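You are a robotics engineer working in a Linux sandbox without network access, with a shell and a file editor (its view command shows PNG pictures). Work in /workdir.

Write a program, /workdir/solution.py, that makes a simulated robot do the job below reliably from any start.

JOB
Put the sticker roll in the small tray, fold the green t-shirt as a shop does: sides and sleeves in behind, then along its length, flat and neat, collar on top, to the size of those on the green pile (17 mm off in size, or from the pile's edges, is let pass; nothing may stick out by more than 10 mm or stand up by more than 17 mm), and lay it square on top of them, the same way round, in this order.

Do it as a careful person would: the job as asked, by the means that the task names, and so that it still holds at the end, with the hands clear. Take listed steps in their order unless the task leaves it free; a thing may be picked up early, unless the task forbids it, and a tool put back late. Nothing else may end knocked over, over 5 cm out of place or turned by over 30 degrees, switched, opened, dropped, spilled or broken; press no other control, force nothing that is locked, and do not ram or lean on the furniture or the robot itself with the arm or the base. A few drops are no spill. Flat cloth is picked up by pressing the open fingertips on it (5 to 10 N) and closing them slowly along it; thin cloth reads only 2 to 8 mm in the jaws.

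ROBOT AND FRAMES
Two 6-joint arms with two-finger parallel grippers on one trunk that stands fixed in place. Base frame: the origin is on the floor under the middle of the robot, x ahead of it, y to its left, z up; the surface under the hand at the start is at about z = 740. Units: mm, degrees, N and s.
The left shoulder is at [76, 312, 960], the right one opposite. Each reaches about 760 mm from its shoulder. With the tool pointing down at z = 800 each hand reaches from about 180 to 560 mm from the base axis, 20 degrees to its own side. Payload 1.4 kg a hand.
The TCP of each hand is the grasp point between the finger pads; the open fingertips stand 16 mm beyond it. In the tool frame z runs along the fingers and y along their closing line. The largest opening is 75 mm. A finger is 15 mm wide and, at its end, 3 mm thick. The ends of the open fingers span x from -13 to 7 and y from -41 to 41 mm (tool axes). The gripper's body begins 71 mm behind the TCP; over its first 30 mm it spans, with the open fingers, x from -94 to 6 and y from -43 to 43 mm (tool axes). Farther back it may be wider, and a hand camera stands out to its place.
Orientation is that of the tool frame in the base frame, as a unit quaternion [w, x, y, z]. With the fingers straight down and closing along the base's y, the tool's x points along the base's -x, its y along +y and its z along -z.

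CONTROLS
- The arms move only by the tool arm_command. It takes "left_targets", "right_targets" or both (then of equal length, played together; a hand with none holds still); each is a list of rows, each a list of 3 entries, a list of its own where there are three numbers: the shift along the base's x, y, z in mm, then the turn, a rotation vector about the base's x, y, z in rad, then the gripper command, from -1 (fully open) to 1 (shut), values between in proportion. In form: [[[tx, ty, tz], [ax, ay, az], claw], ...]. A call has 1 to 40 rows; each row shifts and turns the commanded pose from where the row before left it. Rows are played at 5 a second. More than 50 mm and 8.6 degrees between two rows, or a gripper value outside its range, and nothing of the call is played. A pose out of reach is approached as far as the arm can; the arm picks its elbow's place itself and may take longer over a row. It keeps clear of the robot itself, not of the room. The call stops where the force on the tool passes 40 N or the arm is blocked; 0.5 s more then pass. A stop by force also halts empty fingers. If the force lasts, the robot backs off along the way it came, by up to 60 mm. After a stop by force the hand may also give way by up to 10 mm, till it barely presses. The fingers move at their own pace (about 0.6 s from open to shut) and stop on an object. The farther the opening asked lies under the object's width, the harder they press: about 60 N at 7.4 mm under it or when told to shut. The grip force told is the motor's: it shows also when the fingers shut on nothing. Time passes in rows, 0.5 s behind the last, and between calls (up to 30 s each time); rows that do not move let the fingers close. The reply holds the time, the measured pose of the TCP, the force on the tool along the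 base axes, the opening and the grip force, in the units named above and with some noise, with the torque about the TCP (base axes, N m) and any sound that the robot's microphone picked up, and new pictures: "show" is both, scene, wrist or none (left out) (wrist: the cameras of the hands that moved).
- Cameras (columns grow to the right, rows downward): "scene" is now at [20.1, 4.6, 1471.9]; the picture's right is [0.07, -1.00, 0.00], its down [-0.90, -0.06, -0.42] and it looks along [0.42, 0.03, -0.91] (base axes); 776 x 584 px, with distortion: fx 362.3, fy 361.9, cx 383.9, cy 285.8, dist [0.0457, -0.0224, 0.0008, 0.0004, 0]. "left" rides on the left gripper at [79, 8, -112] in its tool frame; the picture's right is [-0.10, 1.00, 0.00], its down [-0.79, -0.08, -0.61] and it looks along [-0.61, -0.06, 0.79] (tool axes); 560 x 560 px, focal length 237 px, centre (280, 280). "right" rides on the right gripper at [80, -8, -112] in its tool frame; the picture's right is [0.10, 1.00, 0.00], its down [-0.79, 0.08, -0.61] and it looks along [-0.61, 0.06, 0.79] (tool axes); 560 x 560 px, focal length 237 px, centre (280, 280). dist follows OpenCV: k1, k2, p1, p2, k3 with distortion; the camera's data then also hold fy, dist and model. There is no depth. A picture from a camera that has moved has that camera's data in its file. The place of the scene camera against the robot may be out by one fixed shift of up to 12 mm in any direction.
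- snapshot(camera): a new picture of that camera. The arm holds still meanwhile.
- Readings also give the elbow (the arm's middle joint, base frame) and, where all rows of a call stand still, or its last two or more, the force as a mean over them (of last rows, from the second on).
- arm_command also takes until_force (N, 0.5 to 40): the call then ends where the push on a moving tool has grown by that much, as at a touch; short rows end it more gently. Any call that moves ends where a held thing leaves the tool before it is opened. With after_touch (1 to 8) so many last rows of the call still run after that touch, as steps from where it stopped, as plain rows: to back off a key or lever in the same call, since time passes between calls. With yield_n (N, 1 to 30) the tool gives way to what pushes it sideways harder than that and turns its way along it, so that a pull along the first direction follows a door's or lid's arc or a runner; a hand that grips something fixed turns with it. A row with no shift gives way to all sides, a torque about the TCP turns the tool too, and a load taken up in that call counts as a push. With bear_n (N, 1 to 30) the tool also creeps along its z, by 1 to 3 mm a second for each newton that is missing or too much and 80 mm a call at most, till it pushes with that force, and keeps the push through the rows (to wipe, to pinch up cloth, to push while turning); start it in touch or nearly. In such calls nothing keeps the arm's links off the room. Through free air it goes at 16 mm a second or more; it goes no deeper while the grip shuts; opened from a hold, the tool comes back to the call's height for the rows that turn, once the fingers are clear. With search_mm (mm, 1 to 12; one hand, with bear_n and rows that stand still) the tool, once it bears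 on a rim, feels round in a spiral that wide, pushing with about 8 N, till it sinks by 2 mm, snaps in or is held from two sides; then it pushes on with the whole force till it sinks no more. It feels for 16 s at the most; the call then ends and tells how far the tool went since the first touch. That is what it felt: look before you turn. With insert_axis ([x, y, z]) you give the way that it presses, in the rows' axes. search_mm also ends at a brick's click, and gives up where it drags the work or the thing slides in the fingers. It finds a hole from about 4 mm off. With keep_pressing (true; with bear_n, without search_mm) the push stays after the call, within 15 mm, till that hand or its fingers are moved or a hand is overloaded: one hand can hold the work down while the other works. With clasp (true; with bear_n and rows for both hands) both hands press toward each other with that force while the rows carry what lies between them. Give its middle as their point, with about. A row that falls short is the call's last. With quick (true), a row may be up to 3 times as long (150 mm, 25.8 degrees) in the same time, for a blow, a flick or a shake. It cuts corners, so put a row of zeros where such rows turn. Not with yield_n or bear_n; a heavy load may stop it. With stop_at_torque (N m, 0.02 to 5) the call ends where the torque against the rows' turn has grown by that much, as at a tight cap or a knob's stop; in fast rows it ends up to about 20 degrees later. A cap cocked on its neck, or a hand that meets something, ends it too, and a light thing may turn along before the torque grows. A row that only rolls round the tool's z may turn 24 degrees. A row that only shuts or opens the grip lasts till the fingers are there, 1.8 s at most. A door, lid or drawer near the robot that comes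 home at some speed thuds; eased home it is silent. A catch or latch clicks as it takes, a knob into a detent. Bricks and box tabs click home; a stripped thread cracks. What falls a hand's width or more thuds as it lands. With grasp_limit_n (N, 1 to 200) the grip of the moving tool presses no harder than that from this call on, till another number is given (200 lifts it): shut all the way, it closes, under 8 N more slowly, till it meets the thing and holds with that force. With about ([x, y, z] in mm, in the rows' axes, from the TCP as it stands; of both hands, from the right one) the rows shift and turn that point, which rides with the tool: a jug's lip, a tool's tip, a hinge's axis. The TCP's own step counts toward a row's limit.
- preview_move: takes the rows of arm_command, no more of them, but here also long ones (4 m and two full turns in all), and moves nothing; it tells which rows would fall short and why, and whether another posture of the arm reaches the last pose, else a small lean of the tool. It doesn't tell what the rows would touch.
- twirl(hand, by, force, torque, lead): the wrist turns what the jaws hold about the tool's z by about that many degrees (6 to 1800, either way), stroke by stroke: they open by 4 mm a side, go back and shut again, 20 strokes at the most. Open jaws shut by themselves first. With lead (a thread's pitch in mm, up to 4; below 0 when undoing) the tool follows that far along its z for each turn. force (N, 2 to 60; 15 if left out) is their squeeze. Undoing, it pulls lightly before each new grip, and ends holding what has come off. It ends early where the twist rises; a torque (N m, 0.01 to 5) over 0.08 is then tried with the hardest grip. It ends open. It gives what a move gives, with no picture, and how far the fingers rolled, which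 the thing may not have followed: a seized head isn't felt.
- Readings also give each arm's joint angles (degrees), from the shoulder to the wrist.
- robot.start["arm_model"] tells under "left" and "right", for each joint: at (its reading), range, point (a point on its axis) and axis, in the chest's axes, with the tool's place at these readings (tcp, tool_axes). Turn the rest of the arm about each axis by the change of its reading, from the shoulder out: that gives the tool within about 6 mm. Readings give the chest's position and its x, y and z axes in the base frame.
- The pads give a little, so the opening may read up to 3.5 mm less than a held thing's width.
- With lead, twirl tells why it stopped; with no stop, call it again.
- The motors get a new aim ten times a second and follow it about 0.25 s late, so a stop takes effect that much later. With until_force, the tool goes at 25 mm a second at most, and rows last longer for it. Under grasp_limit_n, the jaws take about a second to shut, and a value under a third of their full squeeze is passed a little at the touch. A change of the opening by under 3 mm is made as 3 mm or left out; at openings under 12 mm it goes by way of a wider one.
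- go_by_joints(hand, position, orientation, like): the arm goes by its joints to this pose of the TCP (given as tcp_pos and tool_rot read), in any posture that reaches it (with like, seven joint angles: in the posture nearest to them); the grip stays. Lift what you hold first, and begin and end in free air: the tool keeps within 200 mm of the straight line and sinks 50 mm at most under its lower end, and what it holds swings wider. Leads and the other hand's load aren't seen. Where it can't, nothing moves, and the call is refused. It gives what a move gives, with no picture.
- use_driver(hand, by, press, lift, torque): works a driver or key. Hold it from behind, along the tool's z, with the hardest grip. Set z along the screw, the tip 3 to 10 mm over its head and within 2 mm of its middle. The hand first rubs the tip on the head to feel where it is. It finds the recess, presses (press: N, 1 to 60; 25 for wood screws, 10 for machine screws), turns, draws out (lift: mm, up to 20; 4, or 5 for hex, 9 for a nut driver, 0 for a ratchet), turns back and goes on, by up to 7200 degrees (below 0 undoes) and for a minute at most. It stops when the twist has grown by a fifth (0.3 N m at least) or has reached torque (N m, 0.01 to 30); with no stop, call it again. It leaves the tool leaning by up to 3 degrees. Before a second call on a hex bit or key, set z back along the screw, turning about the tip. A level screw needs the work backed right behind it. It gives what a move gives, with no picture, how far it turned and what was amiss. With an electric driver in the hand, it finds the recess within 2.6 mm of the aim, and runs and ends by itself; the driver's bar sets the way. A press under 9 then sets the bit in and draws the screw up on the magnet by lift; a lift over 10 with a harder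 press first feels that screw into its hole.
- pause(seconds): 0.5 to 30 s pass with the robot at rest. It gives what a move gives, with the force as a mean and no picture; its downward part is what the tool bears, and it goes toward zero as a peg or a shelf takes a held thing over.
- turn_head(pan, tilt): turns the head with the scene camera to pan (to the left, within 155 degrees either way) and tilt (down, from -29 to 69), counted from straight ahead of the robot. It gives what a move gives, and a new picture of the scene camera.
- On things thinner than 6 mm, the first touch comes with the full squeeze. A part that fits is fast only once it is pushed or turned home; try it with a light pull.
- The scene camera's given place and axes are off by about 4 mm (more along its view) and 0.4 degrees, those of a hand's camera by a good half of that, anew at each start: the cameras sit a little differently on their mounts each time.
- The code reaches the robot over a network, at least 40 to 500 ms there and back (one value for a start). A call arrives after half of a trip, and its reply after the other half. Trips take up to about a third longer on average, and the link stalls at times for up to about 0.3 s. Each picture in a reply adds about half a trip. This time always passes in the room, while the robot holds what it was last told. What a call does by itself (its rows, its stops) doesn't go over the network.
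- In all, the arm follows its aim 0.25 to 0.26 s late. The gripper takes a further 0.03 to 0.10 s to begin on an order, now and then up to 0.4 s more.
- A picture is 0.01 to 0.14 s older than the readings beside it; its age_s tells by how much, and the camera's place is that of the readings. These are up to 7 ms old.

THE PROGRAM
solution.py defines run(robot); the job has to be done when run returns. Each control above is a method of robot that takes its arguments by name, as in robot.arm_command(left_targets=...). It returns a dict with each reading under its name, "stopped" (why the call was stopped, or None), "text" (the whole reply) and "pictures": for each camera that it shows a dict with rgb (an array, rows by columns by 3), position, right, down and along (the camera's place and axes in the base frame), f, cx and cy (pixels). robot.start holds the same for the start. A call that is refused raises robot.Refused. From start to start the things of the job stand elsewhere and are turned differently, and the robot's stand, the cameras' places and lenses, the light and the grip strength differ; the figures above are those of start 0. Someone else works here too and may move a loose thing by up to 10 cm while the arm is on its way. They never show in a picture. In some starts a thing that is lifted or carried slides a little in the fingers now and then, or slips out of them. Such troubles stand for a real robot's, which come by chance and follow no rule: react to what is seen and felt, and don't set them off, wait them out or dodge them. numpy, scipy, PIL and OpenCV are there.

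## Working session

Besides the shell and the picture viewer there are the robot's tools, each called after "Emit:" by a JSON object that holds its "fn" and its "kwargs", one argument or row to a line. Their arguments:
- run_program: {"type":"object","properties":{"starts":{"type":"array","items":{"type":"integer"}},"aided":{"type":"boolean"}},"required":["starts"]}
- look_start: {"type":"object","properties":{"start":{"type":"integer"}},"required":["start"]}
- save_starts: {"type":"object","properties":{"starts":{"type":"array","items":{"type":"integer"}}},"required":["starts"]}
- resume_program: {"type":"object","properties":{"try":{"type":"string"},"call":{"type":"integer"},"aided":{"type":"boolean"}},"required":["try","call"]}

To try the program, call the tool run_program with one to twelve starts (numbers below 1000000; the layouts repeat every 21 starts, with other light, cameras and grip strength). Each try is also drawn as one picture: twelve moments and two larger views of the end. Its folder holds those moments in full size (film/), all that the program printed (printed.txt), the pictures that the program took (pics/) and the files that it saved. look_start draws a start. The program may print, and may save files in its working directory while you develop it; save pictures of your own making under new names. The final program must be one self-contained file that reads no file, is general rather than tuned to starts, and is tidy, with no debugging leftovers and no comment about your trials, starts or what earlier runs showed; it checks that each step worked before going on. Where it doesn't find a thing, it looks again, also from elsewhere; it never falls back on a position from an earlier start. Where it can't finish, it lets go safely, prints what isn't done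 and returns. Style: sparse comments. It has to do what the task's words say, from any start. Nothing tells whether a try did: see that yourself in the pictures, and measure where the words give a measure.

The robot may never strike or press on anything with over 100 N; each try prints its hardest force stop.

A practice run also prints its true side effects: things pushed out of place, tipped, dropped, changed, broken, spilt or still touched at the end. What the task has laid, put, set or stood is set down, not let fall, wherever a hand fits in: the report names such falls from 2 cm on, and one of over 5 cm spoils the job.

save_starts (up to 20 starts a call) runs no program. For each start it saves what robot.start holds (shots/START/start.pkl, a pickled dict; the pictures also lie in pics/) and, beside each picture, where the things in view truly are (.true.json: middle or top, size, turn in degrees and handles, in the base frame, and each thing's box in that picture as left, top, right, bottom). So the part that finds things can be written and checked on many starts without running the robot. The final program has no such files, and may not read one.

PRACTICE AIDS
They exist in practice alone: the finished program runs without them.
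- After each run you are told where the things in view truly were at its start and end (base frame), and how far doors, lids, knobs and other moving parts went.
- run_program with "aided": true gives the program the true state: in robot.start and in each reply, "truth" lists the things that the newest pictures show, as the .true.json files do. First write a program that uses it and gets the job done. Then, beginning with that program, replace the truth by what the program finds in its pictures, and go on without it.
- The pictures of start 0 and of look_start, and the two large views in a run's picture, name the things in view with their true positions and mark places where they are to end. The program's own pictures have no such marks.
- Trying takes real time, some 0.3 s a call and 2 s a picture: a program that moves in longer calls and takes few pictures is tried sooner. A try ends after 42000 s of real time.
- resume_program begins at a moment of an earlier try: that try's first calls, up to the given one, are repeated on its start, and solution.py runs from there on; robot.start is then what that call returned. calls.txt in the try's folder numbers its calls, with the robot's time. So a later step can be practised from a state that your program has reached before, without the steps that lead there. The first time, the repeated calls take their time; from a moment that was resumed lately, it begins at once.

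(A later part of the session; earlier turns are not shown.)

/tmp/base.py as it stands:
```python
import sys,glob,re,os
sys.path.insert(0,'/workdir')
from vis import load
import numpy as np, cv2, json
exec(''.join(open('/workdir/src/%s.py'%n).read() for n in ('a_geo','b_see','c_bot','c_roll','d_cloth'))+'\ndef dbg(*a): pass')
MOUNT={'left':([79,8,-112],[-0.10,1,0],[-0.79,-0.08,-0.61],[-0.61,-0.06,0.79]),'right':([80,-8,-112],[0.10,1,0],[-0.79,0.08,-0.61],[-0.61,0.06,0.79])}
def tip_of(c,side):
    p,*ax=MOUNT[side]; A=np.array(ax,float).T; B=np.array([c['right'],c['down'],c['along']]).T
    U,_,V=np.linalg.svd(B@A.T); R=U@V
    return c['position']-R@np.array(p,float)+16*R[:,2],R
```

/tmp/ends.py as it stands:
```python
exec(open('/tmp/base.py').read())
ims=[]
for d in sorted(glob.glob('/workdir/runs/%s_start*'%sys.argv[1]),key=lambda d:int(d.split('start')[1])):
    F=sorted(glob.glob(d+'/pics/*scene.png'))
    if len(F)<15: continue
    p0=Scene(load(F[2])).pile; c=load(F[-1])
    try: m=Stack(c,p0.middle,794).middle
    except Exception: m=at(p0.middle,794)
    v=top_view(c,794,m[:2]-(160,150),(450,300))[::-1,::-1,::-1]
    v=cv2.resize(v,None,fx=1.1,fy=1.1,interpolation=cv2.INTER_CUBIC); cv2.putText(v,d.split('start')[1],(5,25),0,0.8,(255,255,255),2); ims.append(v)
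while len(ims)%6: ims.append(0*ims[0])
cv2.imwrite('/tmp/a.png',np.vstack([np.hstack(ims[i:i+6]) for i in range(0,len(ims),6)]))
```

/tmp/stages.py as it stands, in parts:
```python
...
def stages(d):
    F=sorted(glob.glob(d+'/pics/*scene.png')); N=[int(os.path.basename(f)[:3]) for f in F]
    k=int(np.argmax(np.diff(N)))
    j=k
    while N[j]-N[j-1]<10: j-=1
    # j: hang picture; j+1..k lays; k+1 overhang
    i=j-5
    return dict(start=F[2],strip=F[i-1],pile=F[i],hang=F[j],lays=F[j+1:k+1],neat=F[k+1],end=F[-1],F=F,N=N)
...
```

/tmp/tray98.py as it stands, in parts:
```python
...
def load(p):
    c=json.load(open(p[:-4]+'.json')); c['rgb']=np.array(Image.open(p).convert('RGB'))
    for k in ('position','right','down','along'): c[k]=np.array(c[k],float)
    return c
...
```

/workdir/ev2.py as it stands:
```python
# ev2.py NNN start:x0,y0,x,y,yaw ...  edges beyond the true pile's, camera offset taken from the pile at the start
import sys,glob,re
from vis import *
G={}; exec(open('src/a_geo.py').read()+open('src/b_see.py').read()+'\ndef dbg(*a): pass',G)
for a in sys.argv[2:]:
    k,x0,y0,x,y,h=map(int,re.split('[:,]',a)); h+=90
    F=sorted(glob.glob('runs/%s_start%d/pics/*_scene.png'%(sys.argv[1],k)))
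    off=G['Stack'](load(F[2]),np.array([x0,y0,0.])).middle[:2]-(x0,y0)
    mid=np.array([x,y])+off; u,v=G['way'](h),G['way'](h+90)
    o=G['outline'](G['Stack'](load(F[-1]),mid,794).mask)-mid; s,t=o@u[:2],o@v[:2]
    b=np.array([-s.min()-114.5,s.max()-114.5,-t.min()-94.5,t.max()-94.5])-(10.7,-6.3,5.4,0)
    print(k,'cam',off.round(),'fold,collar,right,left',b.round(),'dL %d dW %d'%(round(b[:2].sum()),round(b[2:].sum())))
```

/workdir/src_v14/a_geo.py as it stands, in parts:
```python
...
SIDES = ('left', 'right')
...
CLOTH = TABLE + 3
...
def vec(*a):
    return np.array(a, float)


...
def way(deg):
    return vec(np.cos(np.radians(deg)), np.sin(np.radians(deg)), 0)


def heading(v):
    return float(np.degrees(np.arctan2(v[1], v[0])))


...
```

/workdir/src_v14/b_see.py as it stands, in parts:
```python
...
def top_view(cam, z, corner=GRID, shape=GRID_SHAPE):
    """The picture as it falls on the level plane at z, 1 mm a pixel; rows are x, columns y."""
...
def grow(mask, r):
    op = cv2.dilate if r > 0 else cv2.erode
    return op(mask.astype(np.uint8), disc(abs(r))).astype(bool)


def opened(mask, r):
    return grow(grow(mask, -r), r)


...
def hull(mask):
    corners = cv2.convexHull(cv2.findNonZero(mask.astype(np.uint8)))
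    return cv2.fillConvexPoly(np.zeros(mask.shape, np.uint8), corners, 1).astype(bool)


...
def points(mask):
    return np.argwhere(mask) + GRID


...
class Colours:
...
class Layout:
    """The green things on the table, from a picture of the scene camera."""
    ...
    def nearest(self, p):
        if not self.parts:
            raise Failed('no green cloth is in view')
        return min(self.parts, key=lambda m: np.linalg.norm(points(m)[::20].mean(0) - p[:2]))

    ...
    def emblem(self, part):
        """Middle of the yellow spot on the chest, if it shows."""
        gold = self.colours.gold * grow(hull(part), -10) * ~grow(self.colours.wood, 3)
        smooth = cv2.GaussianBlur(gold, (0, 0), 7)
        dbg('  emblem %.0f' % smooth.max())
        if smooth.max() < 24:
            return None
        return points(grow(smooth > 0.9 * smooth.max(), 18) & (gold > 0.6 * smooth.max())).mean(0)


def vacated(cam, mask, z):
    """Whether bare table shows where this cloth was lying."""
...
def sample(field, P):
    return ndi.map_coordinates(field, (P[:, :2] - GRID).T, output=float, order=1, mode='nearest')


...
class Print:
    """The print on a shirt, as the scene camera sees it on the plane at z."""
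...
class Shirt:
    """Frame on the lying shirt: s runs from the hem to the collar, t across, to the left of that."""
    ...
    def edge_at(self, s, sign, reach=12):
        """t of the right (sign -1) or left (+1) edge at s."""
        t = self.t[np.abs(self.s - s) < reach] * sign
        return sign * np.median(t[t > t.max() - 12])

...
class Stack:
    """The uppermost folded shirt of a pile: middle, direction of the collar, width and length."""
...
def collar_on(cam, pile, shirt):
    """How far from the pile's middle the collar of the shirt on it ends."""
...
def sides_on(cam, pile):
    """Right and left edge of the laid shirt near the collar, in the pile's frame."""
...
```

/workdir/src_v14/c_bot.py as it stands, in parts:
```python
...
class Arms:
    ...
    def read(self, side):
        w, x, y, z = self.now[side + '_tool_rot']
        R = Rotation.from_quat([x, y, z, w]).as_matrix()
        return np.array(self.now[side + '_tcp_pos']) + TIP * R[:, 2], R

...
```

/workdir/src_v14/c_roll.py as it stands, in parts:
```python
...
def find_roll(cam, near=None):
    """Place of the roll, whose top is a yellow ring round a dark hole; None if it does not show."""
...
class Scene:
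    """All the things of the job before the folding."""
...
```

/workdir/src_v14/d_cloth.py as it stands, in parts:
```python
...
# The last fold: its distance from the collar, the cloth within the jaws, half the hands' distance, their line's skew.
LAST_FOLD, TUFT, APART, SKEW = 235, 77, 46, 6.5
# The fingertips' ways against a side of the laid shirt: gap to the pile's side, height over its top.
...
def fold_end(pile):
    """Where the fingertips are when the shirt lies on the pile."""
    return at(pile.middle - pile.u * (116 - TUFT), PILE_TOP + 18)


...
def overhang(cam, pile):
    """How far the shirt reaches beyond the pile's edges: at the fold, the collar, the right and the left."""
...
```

```bash
cd /workdir; for a in 151:386,-316,379,-312,-78 152:443,-347,420,-348,-85 153:451,-349,444,-339,-83 154:423,-240,418,-238,-70 155:450,-291,446,-293,-94 156:437,-443,428,-436,-82 157:428,-297,421,-281,-81 158:423,-410,420,-404,-96 159:448,-333,439,-337,-88 160:437,-323,430,-318,-87 161:446,-491,436,-486,-95 162:394,-313,395,-308,-95; do python3 ev2.py 056 $a 2>&1 | tail -1; done;  python3 /tmp/wstat.py 056 2>/dev/null; python3 /tmp/ends.py 056
```

```text
151 cam [1. 7.] fold,collar,right,left [-4.  1. -3. -5.] dL -3 dW -8
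152 cam [-7.  8.] fold,collar,right,left [-13.   4.  16.  15.] dL -8 dW 31
153 cam [1. 3.] fold,collar,right,left [-7.  1.  2.  3.] dL -6 dW 4
154 cam [13.  3.] fold,collar,right,left [-6.  1. -1.  5.] dL -5 dW 4
155 cam [13. -7.] fold,collar,right,left [ 2.  4. -1.  2.] dL 7 dW 2
Failed: the print on the pile does not show
157 cam [-7.  9.] fold,collar,right,left [-8. 10.  9. -1.] dL 2 dW 8
158 cam [-4.  4.] fold,collar,right,left [-4.  4.  4.  7.] dL 0 dW 11
159 cam [ 7. 11.] fold,collar,right,left [-5.  6.  9. -3.] dL 0 dW 6
160 cam [8. 8.] fold,collar,right,left [-1.  7.  3. 12.] dL 6 dW 16
161 cam [ 0. -0.] fold,collar,right,left [-10.  -9.   2.  12.] dL -19 dW 14
162 cam [-0.  1.] fold,collar,right,left [-3.  1. -1.  7.] dL -2 dW 5
056_151 one ([254, 252, 254], 96, 8) strip [163, 159, 159, 160, 164] spot 80/83 lay [177] end [149, 156, 168, 177] b [4, -6, -7, -1] dL -2 dW -8
056_152 one ([256, 256, 255], 98, 10) strip [179, 181, 182, 187, 200] spot 95/96 lay [230] end [176, 188, 209, 218] b [-2, -3, 19, 17] dL -5 dW 35
056_153 one ([255, 253, 254], 95, 9) strip [172, 170, 169, 173, 186] spot 88/89 lay [198] end [160, 165, 178, 188] b [-1, -5, -3, 5] dL -5 dW 1
056_154 one ([255, 253, 254], 90, 10) strip [169, 169, 170, 173, 181] spot 82/95 lay [189] end [169, 170, 182, 193] b [-1, -3, -3, 9] dL -3 dW 5
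056_155 one ([256, 257, 261], 99, 9) strip [174, 175, 178, 173, 179] spot 93/81 lay [196, 198] end [171, 177, 184, 188] b [10, -1, 4, -3] dL 8 dW 0
056_156 one ([257, 258, 260], 98, 10) strip [171, 170, 171, 175, 184] spot 90/88 lay [197, 199] end [166, 170, 186, 191] b [0, -2, -3, 7] dL -1 dW 3
056_157 one ([254, 255, 256], 97, 7) strip [170, 169, 171, 172, 184] spot 86/88 lay [206] end [167, 170, 189, 190] b [-2, 5, 11, -3] dL 3 dW 7
056_158 one ([257, 257, 259], 98, 10) strip [175, 171, 175, 178, 191] spot 90/94 lay [219] end [172, 180, 189, 187] b [1, -2, 3, 7] dL 0 dW 9
056_159 one ([259, 256, 257], 91, 12) strip [170, 174, 172, 172, 180] spot 84/90 lay [203] end [169, 177, 185, 195] b [1, 1, 11, -4] dL 1 dW 6
056_160 one ([255, 257, 259], 98, 10) strip [172, 171, 174, 181, 194] spot 96/90 lay [223, 218] end [170, 181, 192, 194] b [5, 1, 2, 12] dL 6 dW 14
056_161 one ([249, 244, 253], 89, 11) strip [177, 172, 173, 174, 182] spot 79/97 lay [201] end [165, 170, 186, 192] b [-2, -10, 0, 8] dL -12 dW 7
056_162 one ([249, 249, 251], 93, 11) strip [171, 167, 167, 170, 181] spot 83/90 lay [194, 202] end [160, 169, 182, 190] b [3, -5, -3, 8] dL -1 dW 4
```

View /tmp/a.png

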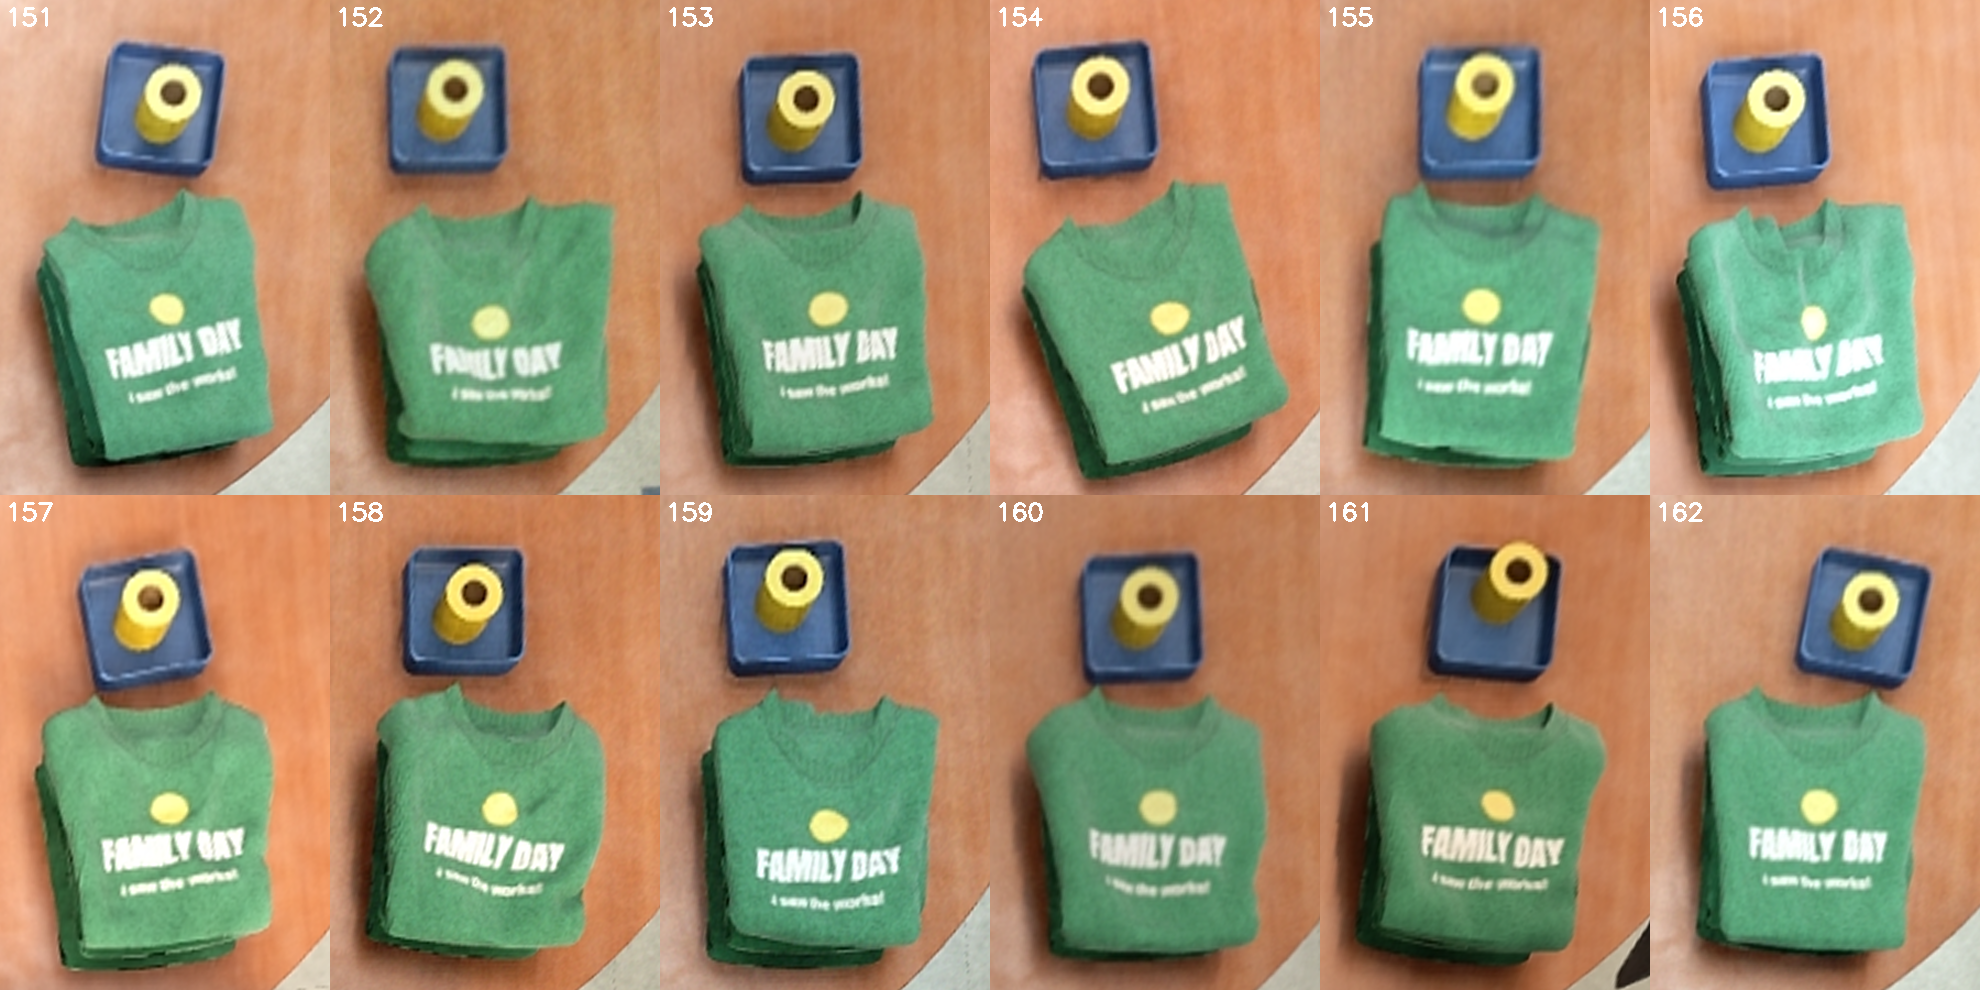

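```bash
cd /workdir; sed -i 's/^FIRST_FOLD, SECOND_FOLD = .*/FIRST_FOLD, SECOND_FOLD = (94, 96), (176, 191)/; s/^LAST_FOLD, TUFT, APART, SKEW = 235,/LAST_FOLD, TUFT, APART, SKEW = 237,/; s/pile.u \* (116 - TUFT)/pile.u * (118 - TUFT)/' src/d_cloth.py; ls shots | wc -l; cat > /tmp/v6.py <<'E'
__name__='x'
exec(open('/tmp/stages.py').read())
def score(cam,near,z):
    L=Layout(cam,z); part=L.nearest(near)
    gold = L.colours.gold * grow(hull(part), -10) * ~grow(L.colours.wood, 3)
    sm=cv2.GaussianBlur(gold,(0,0),7); top=sm>0.9*sm.max()
    return int(sm.max()), int((sm*~grow(top,32)).max()), np.median(L.rgb[top],0).astype(int).tolist(), np.median(L.rgb[part],0).astype(int).tolist(), np.median(L.rgb[L.colours.wood],0).astype(int).tolist()
out=[]
for r in sys.argv[1:]:
    for d in sorted(glob.glob('/workdir/runs/%s_start*'%r)):
        try:
            S=stages(d)
            a=score(load(S['pile']),vec(410,-270,0),778); b=score(load(S['neat']),vec(410,-270,0),794); c=score(load(S['end']),vec(410,-270,0),794); e=score(load(S['strip']),vec(450,50,0),748)
            out.append((min(a[0],b[0],c[0],e[0]),d[-12:],a[:2],b[:2],c[:2],e))
        except Exception as e: pass
for o in sorted(out): print(*o)
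E
python3 /tmp/v6.py 045 046 054 055 056 2>/dev/null
```

```text
60
22 056_start156 (48, 2) (37, 2) (22, 1) (51, 3, [255, 255, 197], [106, 186, 151], [225, 165, 126])
29 046_start111 (58, 8) (40, 5) (29, 5) (32, 6, [255, 255, 223], [126, 198, 153], [245, 166, 121])
38 054_start128 (56, 10) (43, 6) (38, 6) (58, 7, [254, 255, 192], [114, 186, 141], [242, 170, 124])
44 /045_start95 (53, 17) (47, 12) (44, 11) (58, 14, [254, 255, 192], [121, 185, 132], [249, 171, 120])
45 /045_start99 (55, 12) (62, 11) (65, 12) (45, 11, [254, 252, 206], [111, 175, 134], [221, 149, 106])
45 045_start103 (57, 6) (46, 4) (45, 4) (59, 6, [255, 255, 191], [103, 176, 136], [224, 160, 121])
46 054_start127 (67, 16) (48, 12) (46, 12) (83, 13, [255, 255, 163], [109, 175, 125], [230, 158, 110])
48 054_start135 (60, 21) (50, 21) (48, 21) (58, 24, [255, 254, 196], [115, 174, 121], [231, 160, 109])
48 055_start139 (62, 5) (49, 4) (48, 4) (62, 4, [222, 221, 152], [84, 144, 113], [185, 127, 94])
54 046_start119 (65, 17) (66, 15) (68, 15) (54, 15, [241, 241, 186], [99, 158, 112], [206, 140, 94])
58 055_start141 (81, 12) (72, 10) (77, 10) (58, 10, [255, 255, 197], [108, 173, 127], [221, 145, 100])
60 054_start132 (62, 12) (63, 8) (60, 8) (62, 9, [253, 254, 187], [103, 173, 128], [208, 144, 99])
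63 045_start114 (83, 17) (79, 12) (63, 12) (84, 12, [255, 255, 165], [111, 179, 125], [237, 155, 105])
65 056_start151 (83, 10) (70, 7) (70, 7) (65, 6, [255, 255, 186], [99, 170, 131], [217, 154, 114])
67 056_start152 (77, 16) (71, 12) (67, 13) (70, 13, [238, 241, 166], [90, 153, 109], [194, 133, 90])
69 046_start109 (70, 21) (70, 21) (69, 19) (69, 29, [255, 253, 188], [99, 168, 125], [221, 151, 108])
69 046_start112 (90, 10) (69, 8) (69, 8) (87, 9, [255, 255, 162], [99, 169, 126], [218, 148, 108])
69 055_start150 (86, 19) (70, 18) (70, 18) (69, 18, [251, 254, 181], [96, 163, 118], [207, 142, 98])
69 056_start160 (79, 15) (73, 13) (69, 14) (77, 14, [218, 203, 117], [77, 130, 94], [171, 113, 78])
71 046_start110 (79, 16) (71, 13) (73, 13) (71, 14, [251, 250, 175], [100, 160, 117], [211, 141, 98])
71 054_start136 (94, 25) (91, 18) (89, 18) (71, 21, [255, 255, 181], [103, 167, 115], [212, 138, 89])
72 055_start146 (95, 17) (78, 13) (72, 12) (98, 14, [254, 254, 147], [103, 168, 119], [232, 154, 106])
73 /045_start97 (92, 10) (91, 9) (91, 9) (73, 6, [247, 245, 165], [87, 152, 118], [186, 124, 88])
73 046_start106 (83, 11) (73, 9) (73, 9) (77, 9, [237, 227, 144], [83, 141, 105], [189, 129, 93])
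73 055_start147 (89, 14) (87, 12) (88, 11) (73, 12, [233, 227, 149], [85, 145, 107], [180, 119, 81])
73 056_start157 (76, 16) (87, 12) (88, 12) (73, 11, [254, 254, 166], [114, 174, 125], [224, 144, 97])
75 055_start140 (88, 16) (77, 12) (75, 13) (83, 13, [243, 233, 144], [86, 145, 105], [198, 136, 97])
76 054_start137 (94, 27) (81, 24) (76, 23) (94, 26, [255, 223, 123], [89, 138, 93], [207, 129, 85])
77 046_start113 (84, 17) (77, 15) (77, 15) (78, 16, [243, 227, 143], [87, 142, 102], [192, 125, 87])
77 056_start162 (87, 11) (78, 6) (77, 6) (85, 7, [246, 242, 149], [88, 154, 115], [193, 136, 99])
79 046_start115 (86, 12) (81, 8) (79, 9) (89, 10, [254, 242, 145], [90, 153, 115], [199, 133, 95])
80 045_start101 (95, 22) (80, 16) (82, 16) (89, 19, [254, 253, 157], [100, 158, 111], [224, 141, 94])
80 045_start102 (85, 24) (81, 21) (80, 21) (83, 23, [249, 231, 144], [92, 146, 100], [204, 131, 87])
80 045_start104 (91, 26) (88, 19) (80, 18) (81, 20, [254, 245, 159], [98, 155, 106], [205, 130, 85])
80 045_start105 (87, 20) (81, 18) (80, 19) (87, 20, [242, 216, 123], [85, 138, 97], [191, 123, 84])
80 046_start107 (91, 17) (81, 13) (81, 13) (80, 15, [255, 238, 150], [91, 147, 107], [199, 126, 87])
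80 056_start153 (86, 15) (80, 11) (80, 11) (83, 12, [239, 224, 132], [85, 145, 106], [190, 127, 89])
80 056_start155 (90, 8) (91, 5) (85, 6) (80, 5, [255, 254, 167], [93, 166, 125], [196, 136, 97])
80 056_start158 (103, 19) (93, 14) (80, 12) (98, 16, [253, 232, 120], [89, 148, 104], [200, 132, 90])
80 056_start161 (101, 25) (85, 23) (80, 24) (104, 25, [249, 213, 100], [78, 130, 88], [192, 125, 86])
83 046_start117 (96, 13) (85, 9) (83, 9) (89, 8, [254, 250, 153], [93, 159, 119], [202, 137, 96])
83 054_start129 (97, 21) (83, 18) (83, 18) (95, 19, [255, 223, 121], [87, 139, 98], [199, 124, 84])
84 045_start100 (89, 22) (85, 19) (84, 19) (88, 21, [253, 228, 133], [92, 149, 106], [202, 131, 88])
84 054_start130 (92, 17) (84, 13) (84, 14) (88, 16, [255, 239, 143], [90, 149, 109], [196, 129, 91])
84 056_start154 (89, 15) (84, 11) (84, 11) (89, 12, [254, 245, 149], [96, 156, 115], [209, 136, 95])
85 /045_start96 (95, 10) (85, 8) (85, 8) (89, 9, [255, 238, 138], [88, 149, 115], [205, 136, 101])
85 055_start145 (89, 29) (85, 25) (91, 26) (85, 28, [255, 255, 166], [107, 160, 109], [226, 139, 90])
85 055_start148 (93, 18) (90, 12) (85, 13) (88, 13, [254, 252, 156], [93, 156, 111], [212, 142, 99])
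85 055_start149 (97, 12) (87, 10) (85, 10) (91, 11, [255, 246, 148], [89, 151, 113], [206, 136, 99])
86 056_start159 (96, 6) (86, 5) (86, 4) (97, 5, [245, 235, 126], [80, 146, 110], [182, 127, 93])
88 054_start138 (103, 12) (90, 8) (88, 8) (106, 8, [255, 233, 115], [82, 143, 109], [195, 131, 99])
88 055_start143 (105, 22) (88, 16) (89, 17) (99, 21, [254, 231, 121], [91, 146, 104], [206, 135, 95])
89 046_start126 (89, 14) (90, 10) (92, 9) (90, 10, [255, 236, 134], [93, 153, 114], [201, 132, 93])
90 /045_start98 (102, 19) (94, 19) (90, 18) (94, 19, [255, 241, 138], [93, 147, 107], [214, 137, 100])
90 055_start142 (98, 20) (91, 17) (90, 18) (96, 19, [251, 226, 120], [82, 139, 98], [188, 124, 87])
90 055_start144 (92, 22) (91, 19) (92, 20) (90, 20, [253, 237, 140], [93, 148, 103], [201, 127, 84])
95 054_start131 (105, 15) (100, 12) (95, 9) (100, 8, [254, 244, 133], [90, 154, 115], [204, 137, 97])
108 054_start133 (115, 23) (112, 20) (112, 20) (108, 21, [255, 232, 108], [85, 141, 98], [196, 123, 82])
111 054_start134 (116, 13) (114, 9) (111, 9) (119, 10, [255, 249, 117], [90, 155, 114], [212, 141, 101])
```

```bash
cd /workdir; cat > /tmp/v7.py <<'E'
__name__='x'
exec(open('/tmp/stages.py').read())
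rows=[]
for d,key,near,z in (('056_start156','end',(420,-430),794),('046_start111','end',(420,-330),794),('046_start111','strip',(450,50),748),('054_start135','end',(420,-430),794),('055_start145','pile',(420,-270),778),('055_start142','end',(420,-270),794)):
    cam=load(stages('/workdir/runs/'+d)[key]); L=Layout(cam,z); part=L.nearest(vec(*near))
    m=Print(cam,part,z).middle; v=top_view(cam,z,m[:2]-90,(180,180))[::-1,::-1]
    f=v.astype(np.float32); g=lambda x: cv2.cvtColor(np.clip(x,0,255).astype(np.uint8),cv2.COLOR_GRAY2BGR)
    rows.append(np.vstack([v[...,::-1],g(128+2*(f[...,0]-f[...,2])),g(2*(f[...,1]-f[...,2]))]))
cv2.imwrite('/tmp/a.png',cv2.resize(np.hstack(rows),None,fx=1.7,fy=1.7))
W=[]
for f in glob.glob('runs/*/pics/000_scene.png')+glob.glob('shots/*/pics/000_scene.png'):
    k=int(re.search(r'(\d+)/pics',f).group(1))
    if k in [w[0] for w in W]: continue
    c=Colours(load(f)['rgb']); rgb=load(f)['rgb']; m=opened(c.green,3)
    if m.sum()>1000: W.append((k,*np.median(rgb[m],0)))
W=np.array(W); print(len(W)); print(np.percentile(W[:,1:],[0,2,10,50,90,98,100],axis=0)); print(np.percentile(W[:,1]/W[:,3],[0,2,10,50,90,98,100]).round(2)); print(W[np.argsort(W[:,3])][[0,1,2,3,-6,-5,-4,-3,-2,-1]])
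E
python3 /tmp/v7.py
```

```text
144
[[ 58.   111.    75.  ]
 [ 61.86 116.    79.86]
 [ 65.3  121.    85.3 ]
 [ 78.   136.5   97.  ]
 [ 92.7  160.   115.  ]
 [108.   173.42 127.56]
 [117.   178.   140.  ]]
[0.65 0.69 0.72 0.8  0.88 0.94 1.02]
[[ 92.  59. 112.  75.]
 [ 60.  62. 111.  76.]
 [ 23.  68. 116.  79.]
 [  0.  76. 128.  80.]
 [  7.  92. 164. 124.]
 [ 95. 112. 178. 126.]
 [ 93.  92. 166. 127.]
 [103.  96. 170. 131.]
 [128. 105. 178. 133.]
 [156.  97. 176. 140.]]
```

View /tmp/a.png

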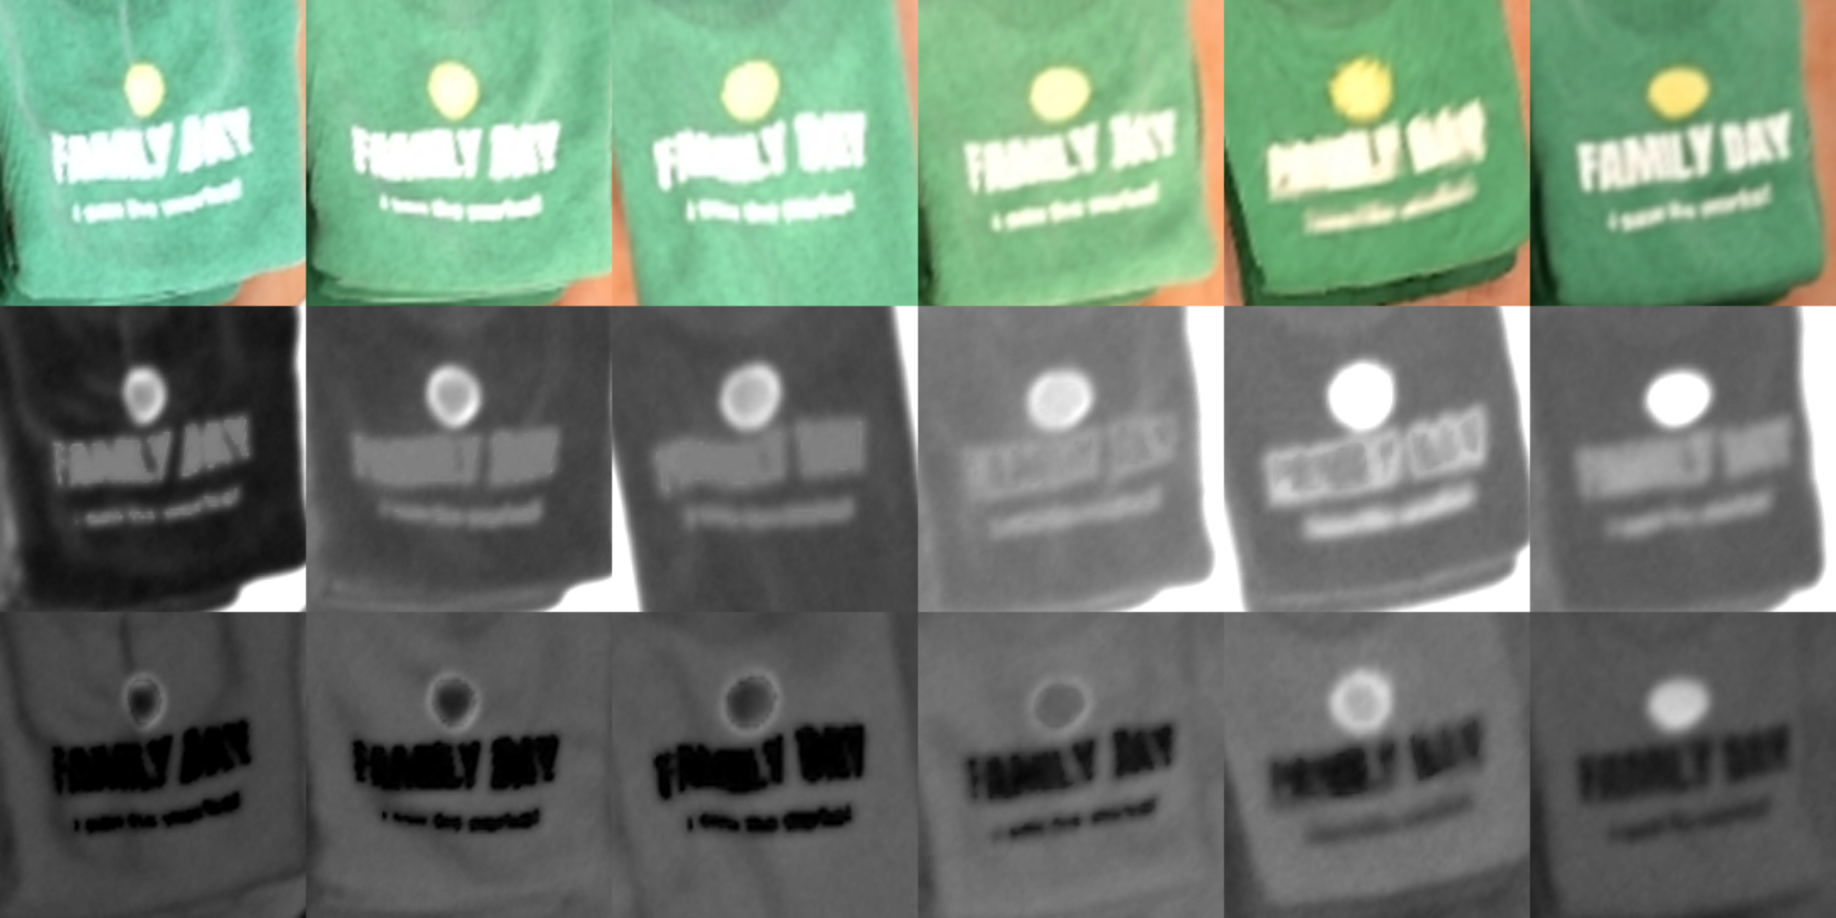

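```bash
cd /workdir; python3 - <<'E'
p='src/b_see.py'; s=open(p).read()
s=s.replace("""smooth = cv2.GaussianBlur(gold, (0, 0), 7)
        if smooth.max() < 24:""","""smooth = cv2.GaussianBlur(gold, (0, 0), 9)
        if smooth.max() < 8:""")
open(p,'w').write(s)
E
cat > /tmp/stress.py <<'E'
__name__='x'
exec(open('/tmp/stages.py').read())
import warnings; warnings.simplefilter('ignore')
def results(S,gain):
    def ld(f):
        c=load(f); c['rgb']=np.clip(c['rgb']*gain,0,255).astype(np.uint8); return c
    F=S['F']; out={}; keep={}
    both=[i for i,f in enumerate(F) if i and all(os.path.exists(f.replace('scene',s)) for s in SIDES)]
    def t(name,fn):
        try: out[name]=np.array(fn(),float)
        except Exception as e: out[name]=repr(e)
    def scene(f):
        s=Scene(ld(f)); keep['tray']=s.tray; keep['home']=s.pile.middle
        g=min(points(grow(s.plain, -50))[::7], key=lambda p: np.hypot(p[0] - 430, p[1] - 50))
        return [*s.roll[:2],*s.tray[:2],*s.pile.middle[:2],heading(s.pile.u)]
    def shirt(f,along,z,k):
        L=Layout(ld(f),z); s=keep[k]=Shirt(L,L.nearest(vec(450,50)),along)
        return [*s.origin[:2],2*heading(s.u),s.length,s.edge_at(40,-1),s.edge_at(370,-1),s.edge_at(205,1),*s.spot,max(-40,sample(s.table,vec(243,60,0)[None])[0])]
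    def pile():
        p=keep['pile']=Stack(ld(S['pile']),vec(410,-270,0)); return [*p.middle[:2],2*heading(p.u)]
    def end():
        c=ld(S['end']); p=Stack(c,keep['home'],794); return [*p.middle[:2],heading(p.u),*find_roll(c,keep['tray'])[:2]]
    t('scene',lambda:scene(F[2])); t('scene2',lambda:scene(F[both[0]-3])); t('scene3',lambda:scene(F[both[0]-2]))
    t('open',lambda:shirt(F[both[0]-1],None,CLOTH,'open')); t('one',lambda:shirt(F[both[2]-1],way(8),CLOTH,'one')); t('strip',lambda:shirt(S['strip'],way(8),CLOTH+5,'strip'))
    t('pile',pile)
    t('vac',lambda:[99*vacated(ld(F[i]),keep[k].mask,z) for i,k,z in ((both[1],'open',CLOTH),(both[3],'one',CLOTH),(both[-1],'strip',748),(both[-3],'pile',778))])
    t('lay',lambda:[*sides_on(ld(S['lays'][0]),keep['pile']),collar_on(ld(S['lays'][0]),keep['pile'],keep['open'])])
    t('over',lambda:overhang(ld(S['neat']),keep['pile'])); t('end',end)
    return out
for d in sys.argv[1:]:
    S=stages('/workdir/runs/'+d); ref=results(S,vec(1,1,1))
    c=load(S['F'][0]); base=np.median(c['rgb'][opened(Colours(c['rgb']).green,3)],0)
    for name,target in dict(dark=(54,98,69),darkwarm=(62,102,62),darkcool=(52,104,82),bright=(116,195,142),brightwarm=(122,182,116),brightcool=(100,188,150),warm=(92,138,86),cool=(68,137,110),greenish=(74,146,92),purple=(84,130,104)).items():
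        r=results(S,np.array(target)/base); msg=[]
        for k in ref:
            if isinstance(r[k],str) or isinstance(ref[k],str): msg.append('%s: %s'%(k,r[k]))
            elif np.abs(r[k]-ref[k]).max()>4: msg.append('%s: %s'%(k,(r[k]-ref[k]).round().astype(int).tolist()))
        print(d,name,'; '.join(msg) or 'ok',flush=True)
E
(python3 /tmp/stress.py 056_start160 055_start147 056_start161 > /tmp/o1.txt 2>&1 &  python3 /tmp/stress.py 055_start142 056_start159 055_start139; wait; cat /tmp/o1.txt)
```

```text
055_start142 dark ok
055_start142 darkwarm open: [0, 0, 0, 0, 0, 0, 0, -3, 37, 0]; strip: [0, 0, 0, 0, 0, 0, 0, -22, -1, 0]
055_start142 darkcool ok
055_start142 bright ok
055_start142 brightwarm strip: Failed('the print on a shirt does not show'); vac: KeyError('strip'); over: Failed('the outline of the pile does not show'); end: Failed('the outline of the pile does not show')
055_start142 brightcool ok
055_start142 warm scene3: Failed('the roll and the tray do not both show'); strip: Failed('the print on a shirt does not show'); vac: KeyError('strip'); over: Failed('the outline of the pile does not show'); end: Failed('the outline of the pile does not show')
055_start142 cool ok
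055_start142 greenish ok
055_start142 purple over: Failed('the outline of the pile does not show'); end: Failed('the outline of the pile does not show')
056_start159 dark ok
056_start159 darkwarm open: [0, 0, 0, 0, 0, 0, 0, -2, 39, 0]; strip: [0, 0, 0, 0, 0, 0, 0, -36, -8, 0]; lay: [0, 0, 17]
056_start159 darkcool ok
056_start159 bright ok
056_start159 brightwarm ok
056_start159 brightcool ok
056_start159 warm lay: [0, -1, -5]
056_start159 cool ok
056_start159 greenish ok
056_start159 purple lay: Failed("the shirt's print does not show on the pile")
055_start139 dark ok
055_start139 darkwarm ok
055_start139 darkcool end: Failed('the lettering on the pile does not show')
055_start139 bright open: Failed("the shirt's print does not show"); vac: KeyError('open'); lay: KeyError('open'); over: Failed('the print on the pile does not show'); end: Failed('the print on the pile does not show')
055_start139 brightwarm open: [0, -1, 0, -1, 1, 5, -1, 0, 2, 0]; vac: [0, 99, 0, 0]
055_start139 brightcool scene: Failed('the print on the pile does not show'); scene2: Failed('the print on the pile does not show'); scene3: Failed('the print on the pile does not show'); open: Failed("the shirt's print does not show"); one: Failed("the shirt's print does not show"); strip: Failed("the shirt's print does not show"); vac: KeyError('open'); lay: KeyError('open'); over: Failed('the print on the pile does not show'); end: KeyError('home')
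055_start139 warm scene3: Failed('the roll and the tray do not both show')
055_start139 cool scene: Failed('the lettering on the pile does not show'); scene2: Failed('the lettering on the pile does not show'); scene3: Failed('the lettering on the pile does not show'); pile: Failed('the lettering on the pile does not show'); vac: KeyError('pile'); lay: KeyError('pile'); over: KeyError('pile'); end: KeyError('home')
055_start139 greenish ok
055_start139 purple ok
056_start160 dark ok
056_start160 darkwarm ok
056_start160 darkcool ok
056_start160 bright end: Failed('the print on the pile does not show')
056_start160 brightwarm open: [0, -1, 0, -1, 1, 5, -1, 0, 2, 0]; lay: [1, 0, -7]; end: [-1, 1, 5, 0, 0]
056_start160 brightcool over: Failed('the print on the pile does not show'); end: Failed('the print on the pile does not show')
056_start160 warm lay: [0, 0, -6]
056_start160 cool ok
056_start160 greenish ok
056_start160 purple ok
055_start147 dark ok
055_start147 darkwarm lay: Failed("the shirt's print does not show on the pile"); end: [-12, 7, 89, 0, 0]
055_start147 darkcool ok
055_start147 bright open: Failed("the shirt's print does not show"); strip: [0, 0, 0, 0, 0, 1, 0, -5, 0, 0]; vac: KeyError('open'); lay: KeyError('open')
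055_start147 brightwarm ok
055_start147 brightcool open: Failed("the shirt's print does not show"); one: Failed("the shirt's print does not show"); strip: Failed("the shirt's print does not show"); vac: KeyError('open'); lay: KeyError('open')
055_start147 warm lay: [0, -1, -15]
055_start147 cool ok
055_start147 greenish ok
055_start147 purple lay: Failed("the shirt's print does not show on the pile"); over: Failed('the print on the pile does not show'); end: Failed('the print on the pile does not show')
056_start161 dark ok
056_start161 darkwarm open: [0, 0, 0, 0, 0, 1, 0, 1, 6, -1]; one: [0, 0, 0, 0, 0, 0, 0, -35, -1, 0]; strip: [0, 0, 0, 0, 0, 0, 0, -35, -3, 0]
056_start161 darkcool ok
056_start161 bright ok
056_start161 brightwarm open: [0, -1, 0, -2, 1, 3, -1, 0, 0, -44]; one: [0, 0, 0, -2, 0, 1, 0, -1, 0, -43]; strip: [0, 0, 0, -2, 0, 0, 0, 0, 0, -43]; lay: [1, 0, -5]; over: [-1, -12, -1, 0]; end: [-7, 2, 0, 0, 0]
056_start161 brightcool ok
056_start161 warm scene3: Failed('the roll and the tray do not both show'); open: [0, 0, 0, 0, 0, 1, 0, 0, 0, -44]; one: [0, 0, -1, -2, 0, 2, 0, 0, 0, -43]; strip: [0, 0, 0, -1, 0, 0, 0, 0, 0, -43]; over: [1, -13, -1, 0]; end: [-7, 1, 0, 0, 0]
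056_start161 cool ok
056_start161 greenish ok
056_start161 purple strip: [0, 0, 0, -1, 0, 0, 0, 4, -4, -1]; over: [0, -11, -1, 0]; end: [-6, 1, 0, 0, 0]
```

```bash
cd /workdir; cat > /tmp/v8.py <<'E'
__name__='x'
exec(open('/tmp/stages.py').read())
W={}
for f in glob.glob('runs/*/pics/000_scene.png')+glob.glob('shots/*/pics/000_scene.png'):
    k=int(re.search(r'(\d+)/pics',f).group(1))
    if k in W: continue
    rgb=load(f)['rgb']; c=Colours(rgb); m=opened(c.green,3)
    if m.sum()>1000:
        g=np.median(rgb[m],0); w=np.median(rgb[opened(c.wood,3)&grow(m,70)],0); d=rgb[440:470,200:330].reshape(-1,3).mean(0)
        W[k]=(g[0]/g[1],g[2]/g[1],w[0]/w[1],w[2]/w[1],d[0]/d[1],d[2]/d[1],g[1])
A=np.array(list(W.values())); print(len(A)); print(np.percentile(A,[0,2,10,50,90,98,100],axis=0).round(3)); print(A.std(0).round(3)); print(np.corrcoef(A.T).round(2)); print(np.round(W[145],3),np.round(W[142],3),np.round(W[139],3))
ims=[]
for d,key,target in (('055_start142','strip',(92,138,86)),('055_start142','end',(84,130,104)),('056_start161','end',(92,138,86)),('056_start159','strip',(62,102,62))):
    S=stages('/workdir/runs/'+d); c=load(S['F'][0]); base=np.median(c['rgb'][opened(Colours(c['rgb']).green,3)],0)
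    c=load(S[key]); c['rgb']=np.clip(c['rgb']*(np.array(target)/base),0,255).astype(np.uint8)
    L=Layout(c); o=L.rgb.copy()//3; o[L.colours.wood]=(150,60,0); o[L.colours.green]=(0,200,0); o[L.colours.gold>10]=(255,255,0)
    ims.append(np.vstack([x[50:650,130:950][::-1,::-1,::-1] for x in (L.rgb,o)]))
cv2.imwrite('/tmp/a.png',cv2.resize(np.hstack(ims),None,fx=0.58,fy=0.58))
E
python3 /tmp/v8.py
```

```text
144
[[  0.496   0.625   1.377   0.624   0.918   0.831 111.   ]
 [  0.512   0.659   1.402   0.64    0.941   0.895 116.   ]
 [  0.529   0.681   1.44    0.66    0.97    0.917 121.   ]
 [  0.566   0.712   1.513   0.698   1.038   0.973 136.5  ]
 [  0.604   0.749   1.58    0.734   1.1     1.05  160.   ]
 [  0.631   0.773   1.612   0.76    1.134   1.087 173.42 ]
 [  0.684   0.795   1.672   0.777   1.182   1.113 178.   ]]
[ 0.03   0.028  0.054  0.028  0.05   0.051 14.654]
[[ 1.   -0.48  0.48 -0.5   0.85 -0.6   0.47]
 [-0.48  1.   -0.59  0.88 -0.73  0.93  0.24]
 [ 0.48 -0.59  1.   -0.61  0.71 -0.47 -0.27]
 [-0.5   0.88 -0.61  1.   -0.65  0.85  0.1 ]
 [ 0.85 -0.73  0.71 -0.65  1.   -0.74  0.04]
 [-0.6   0.93 -0.47  0.85 -0.74  1.    0.  ]
 [ 0.47  0.24 -0.27  0.1   0.04  0.    1.  ]]
[  0.631   0.66    1.672   0.629   1.163   0.884 141.   ] [  0.563   0.698   1.542   0.703   1.059   0.958 126.   ] [  0.556   0.762   1.478   0.739   1.012   1.065 126.   ]
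```

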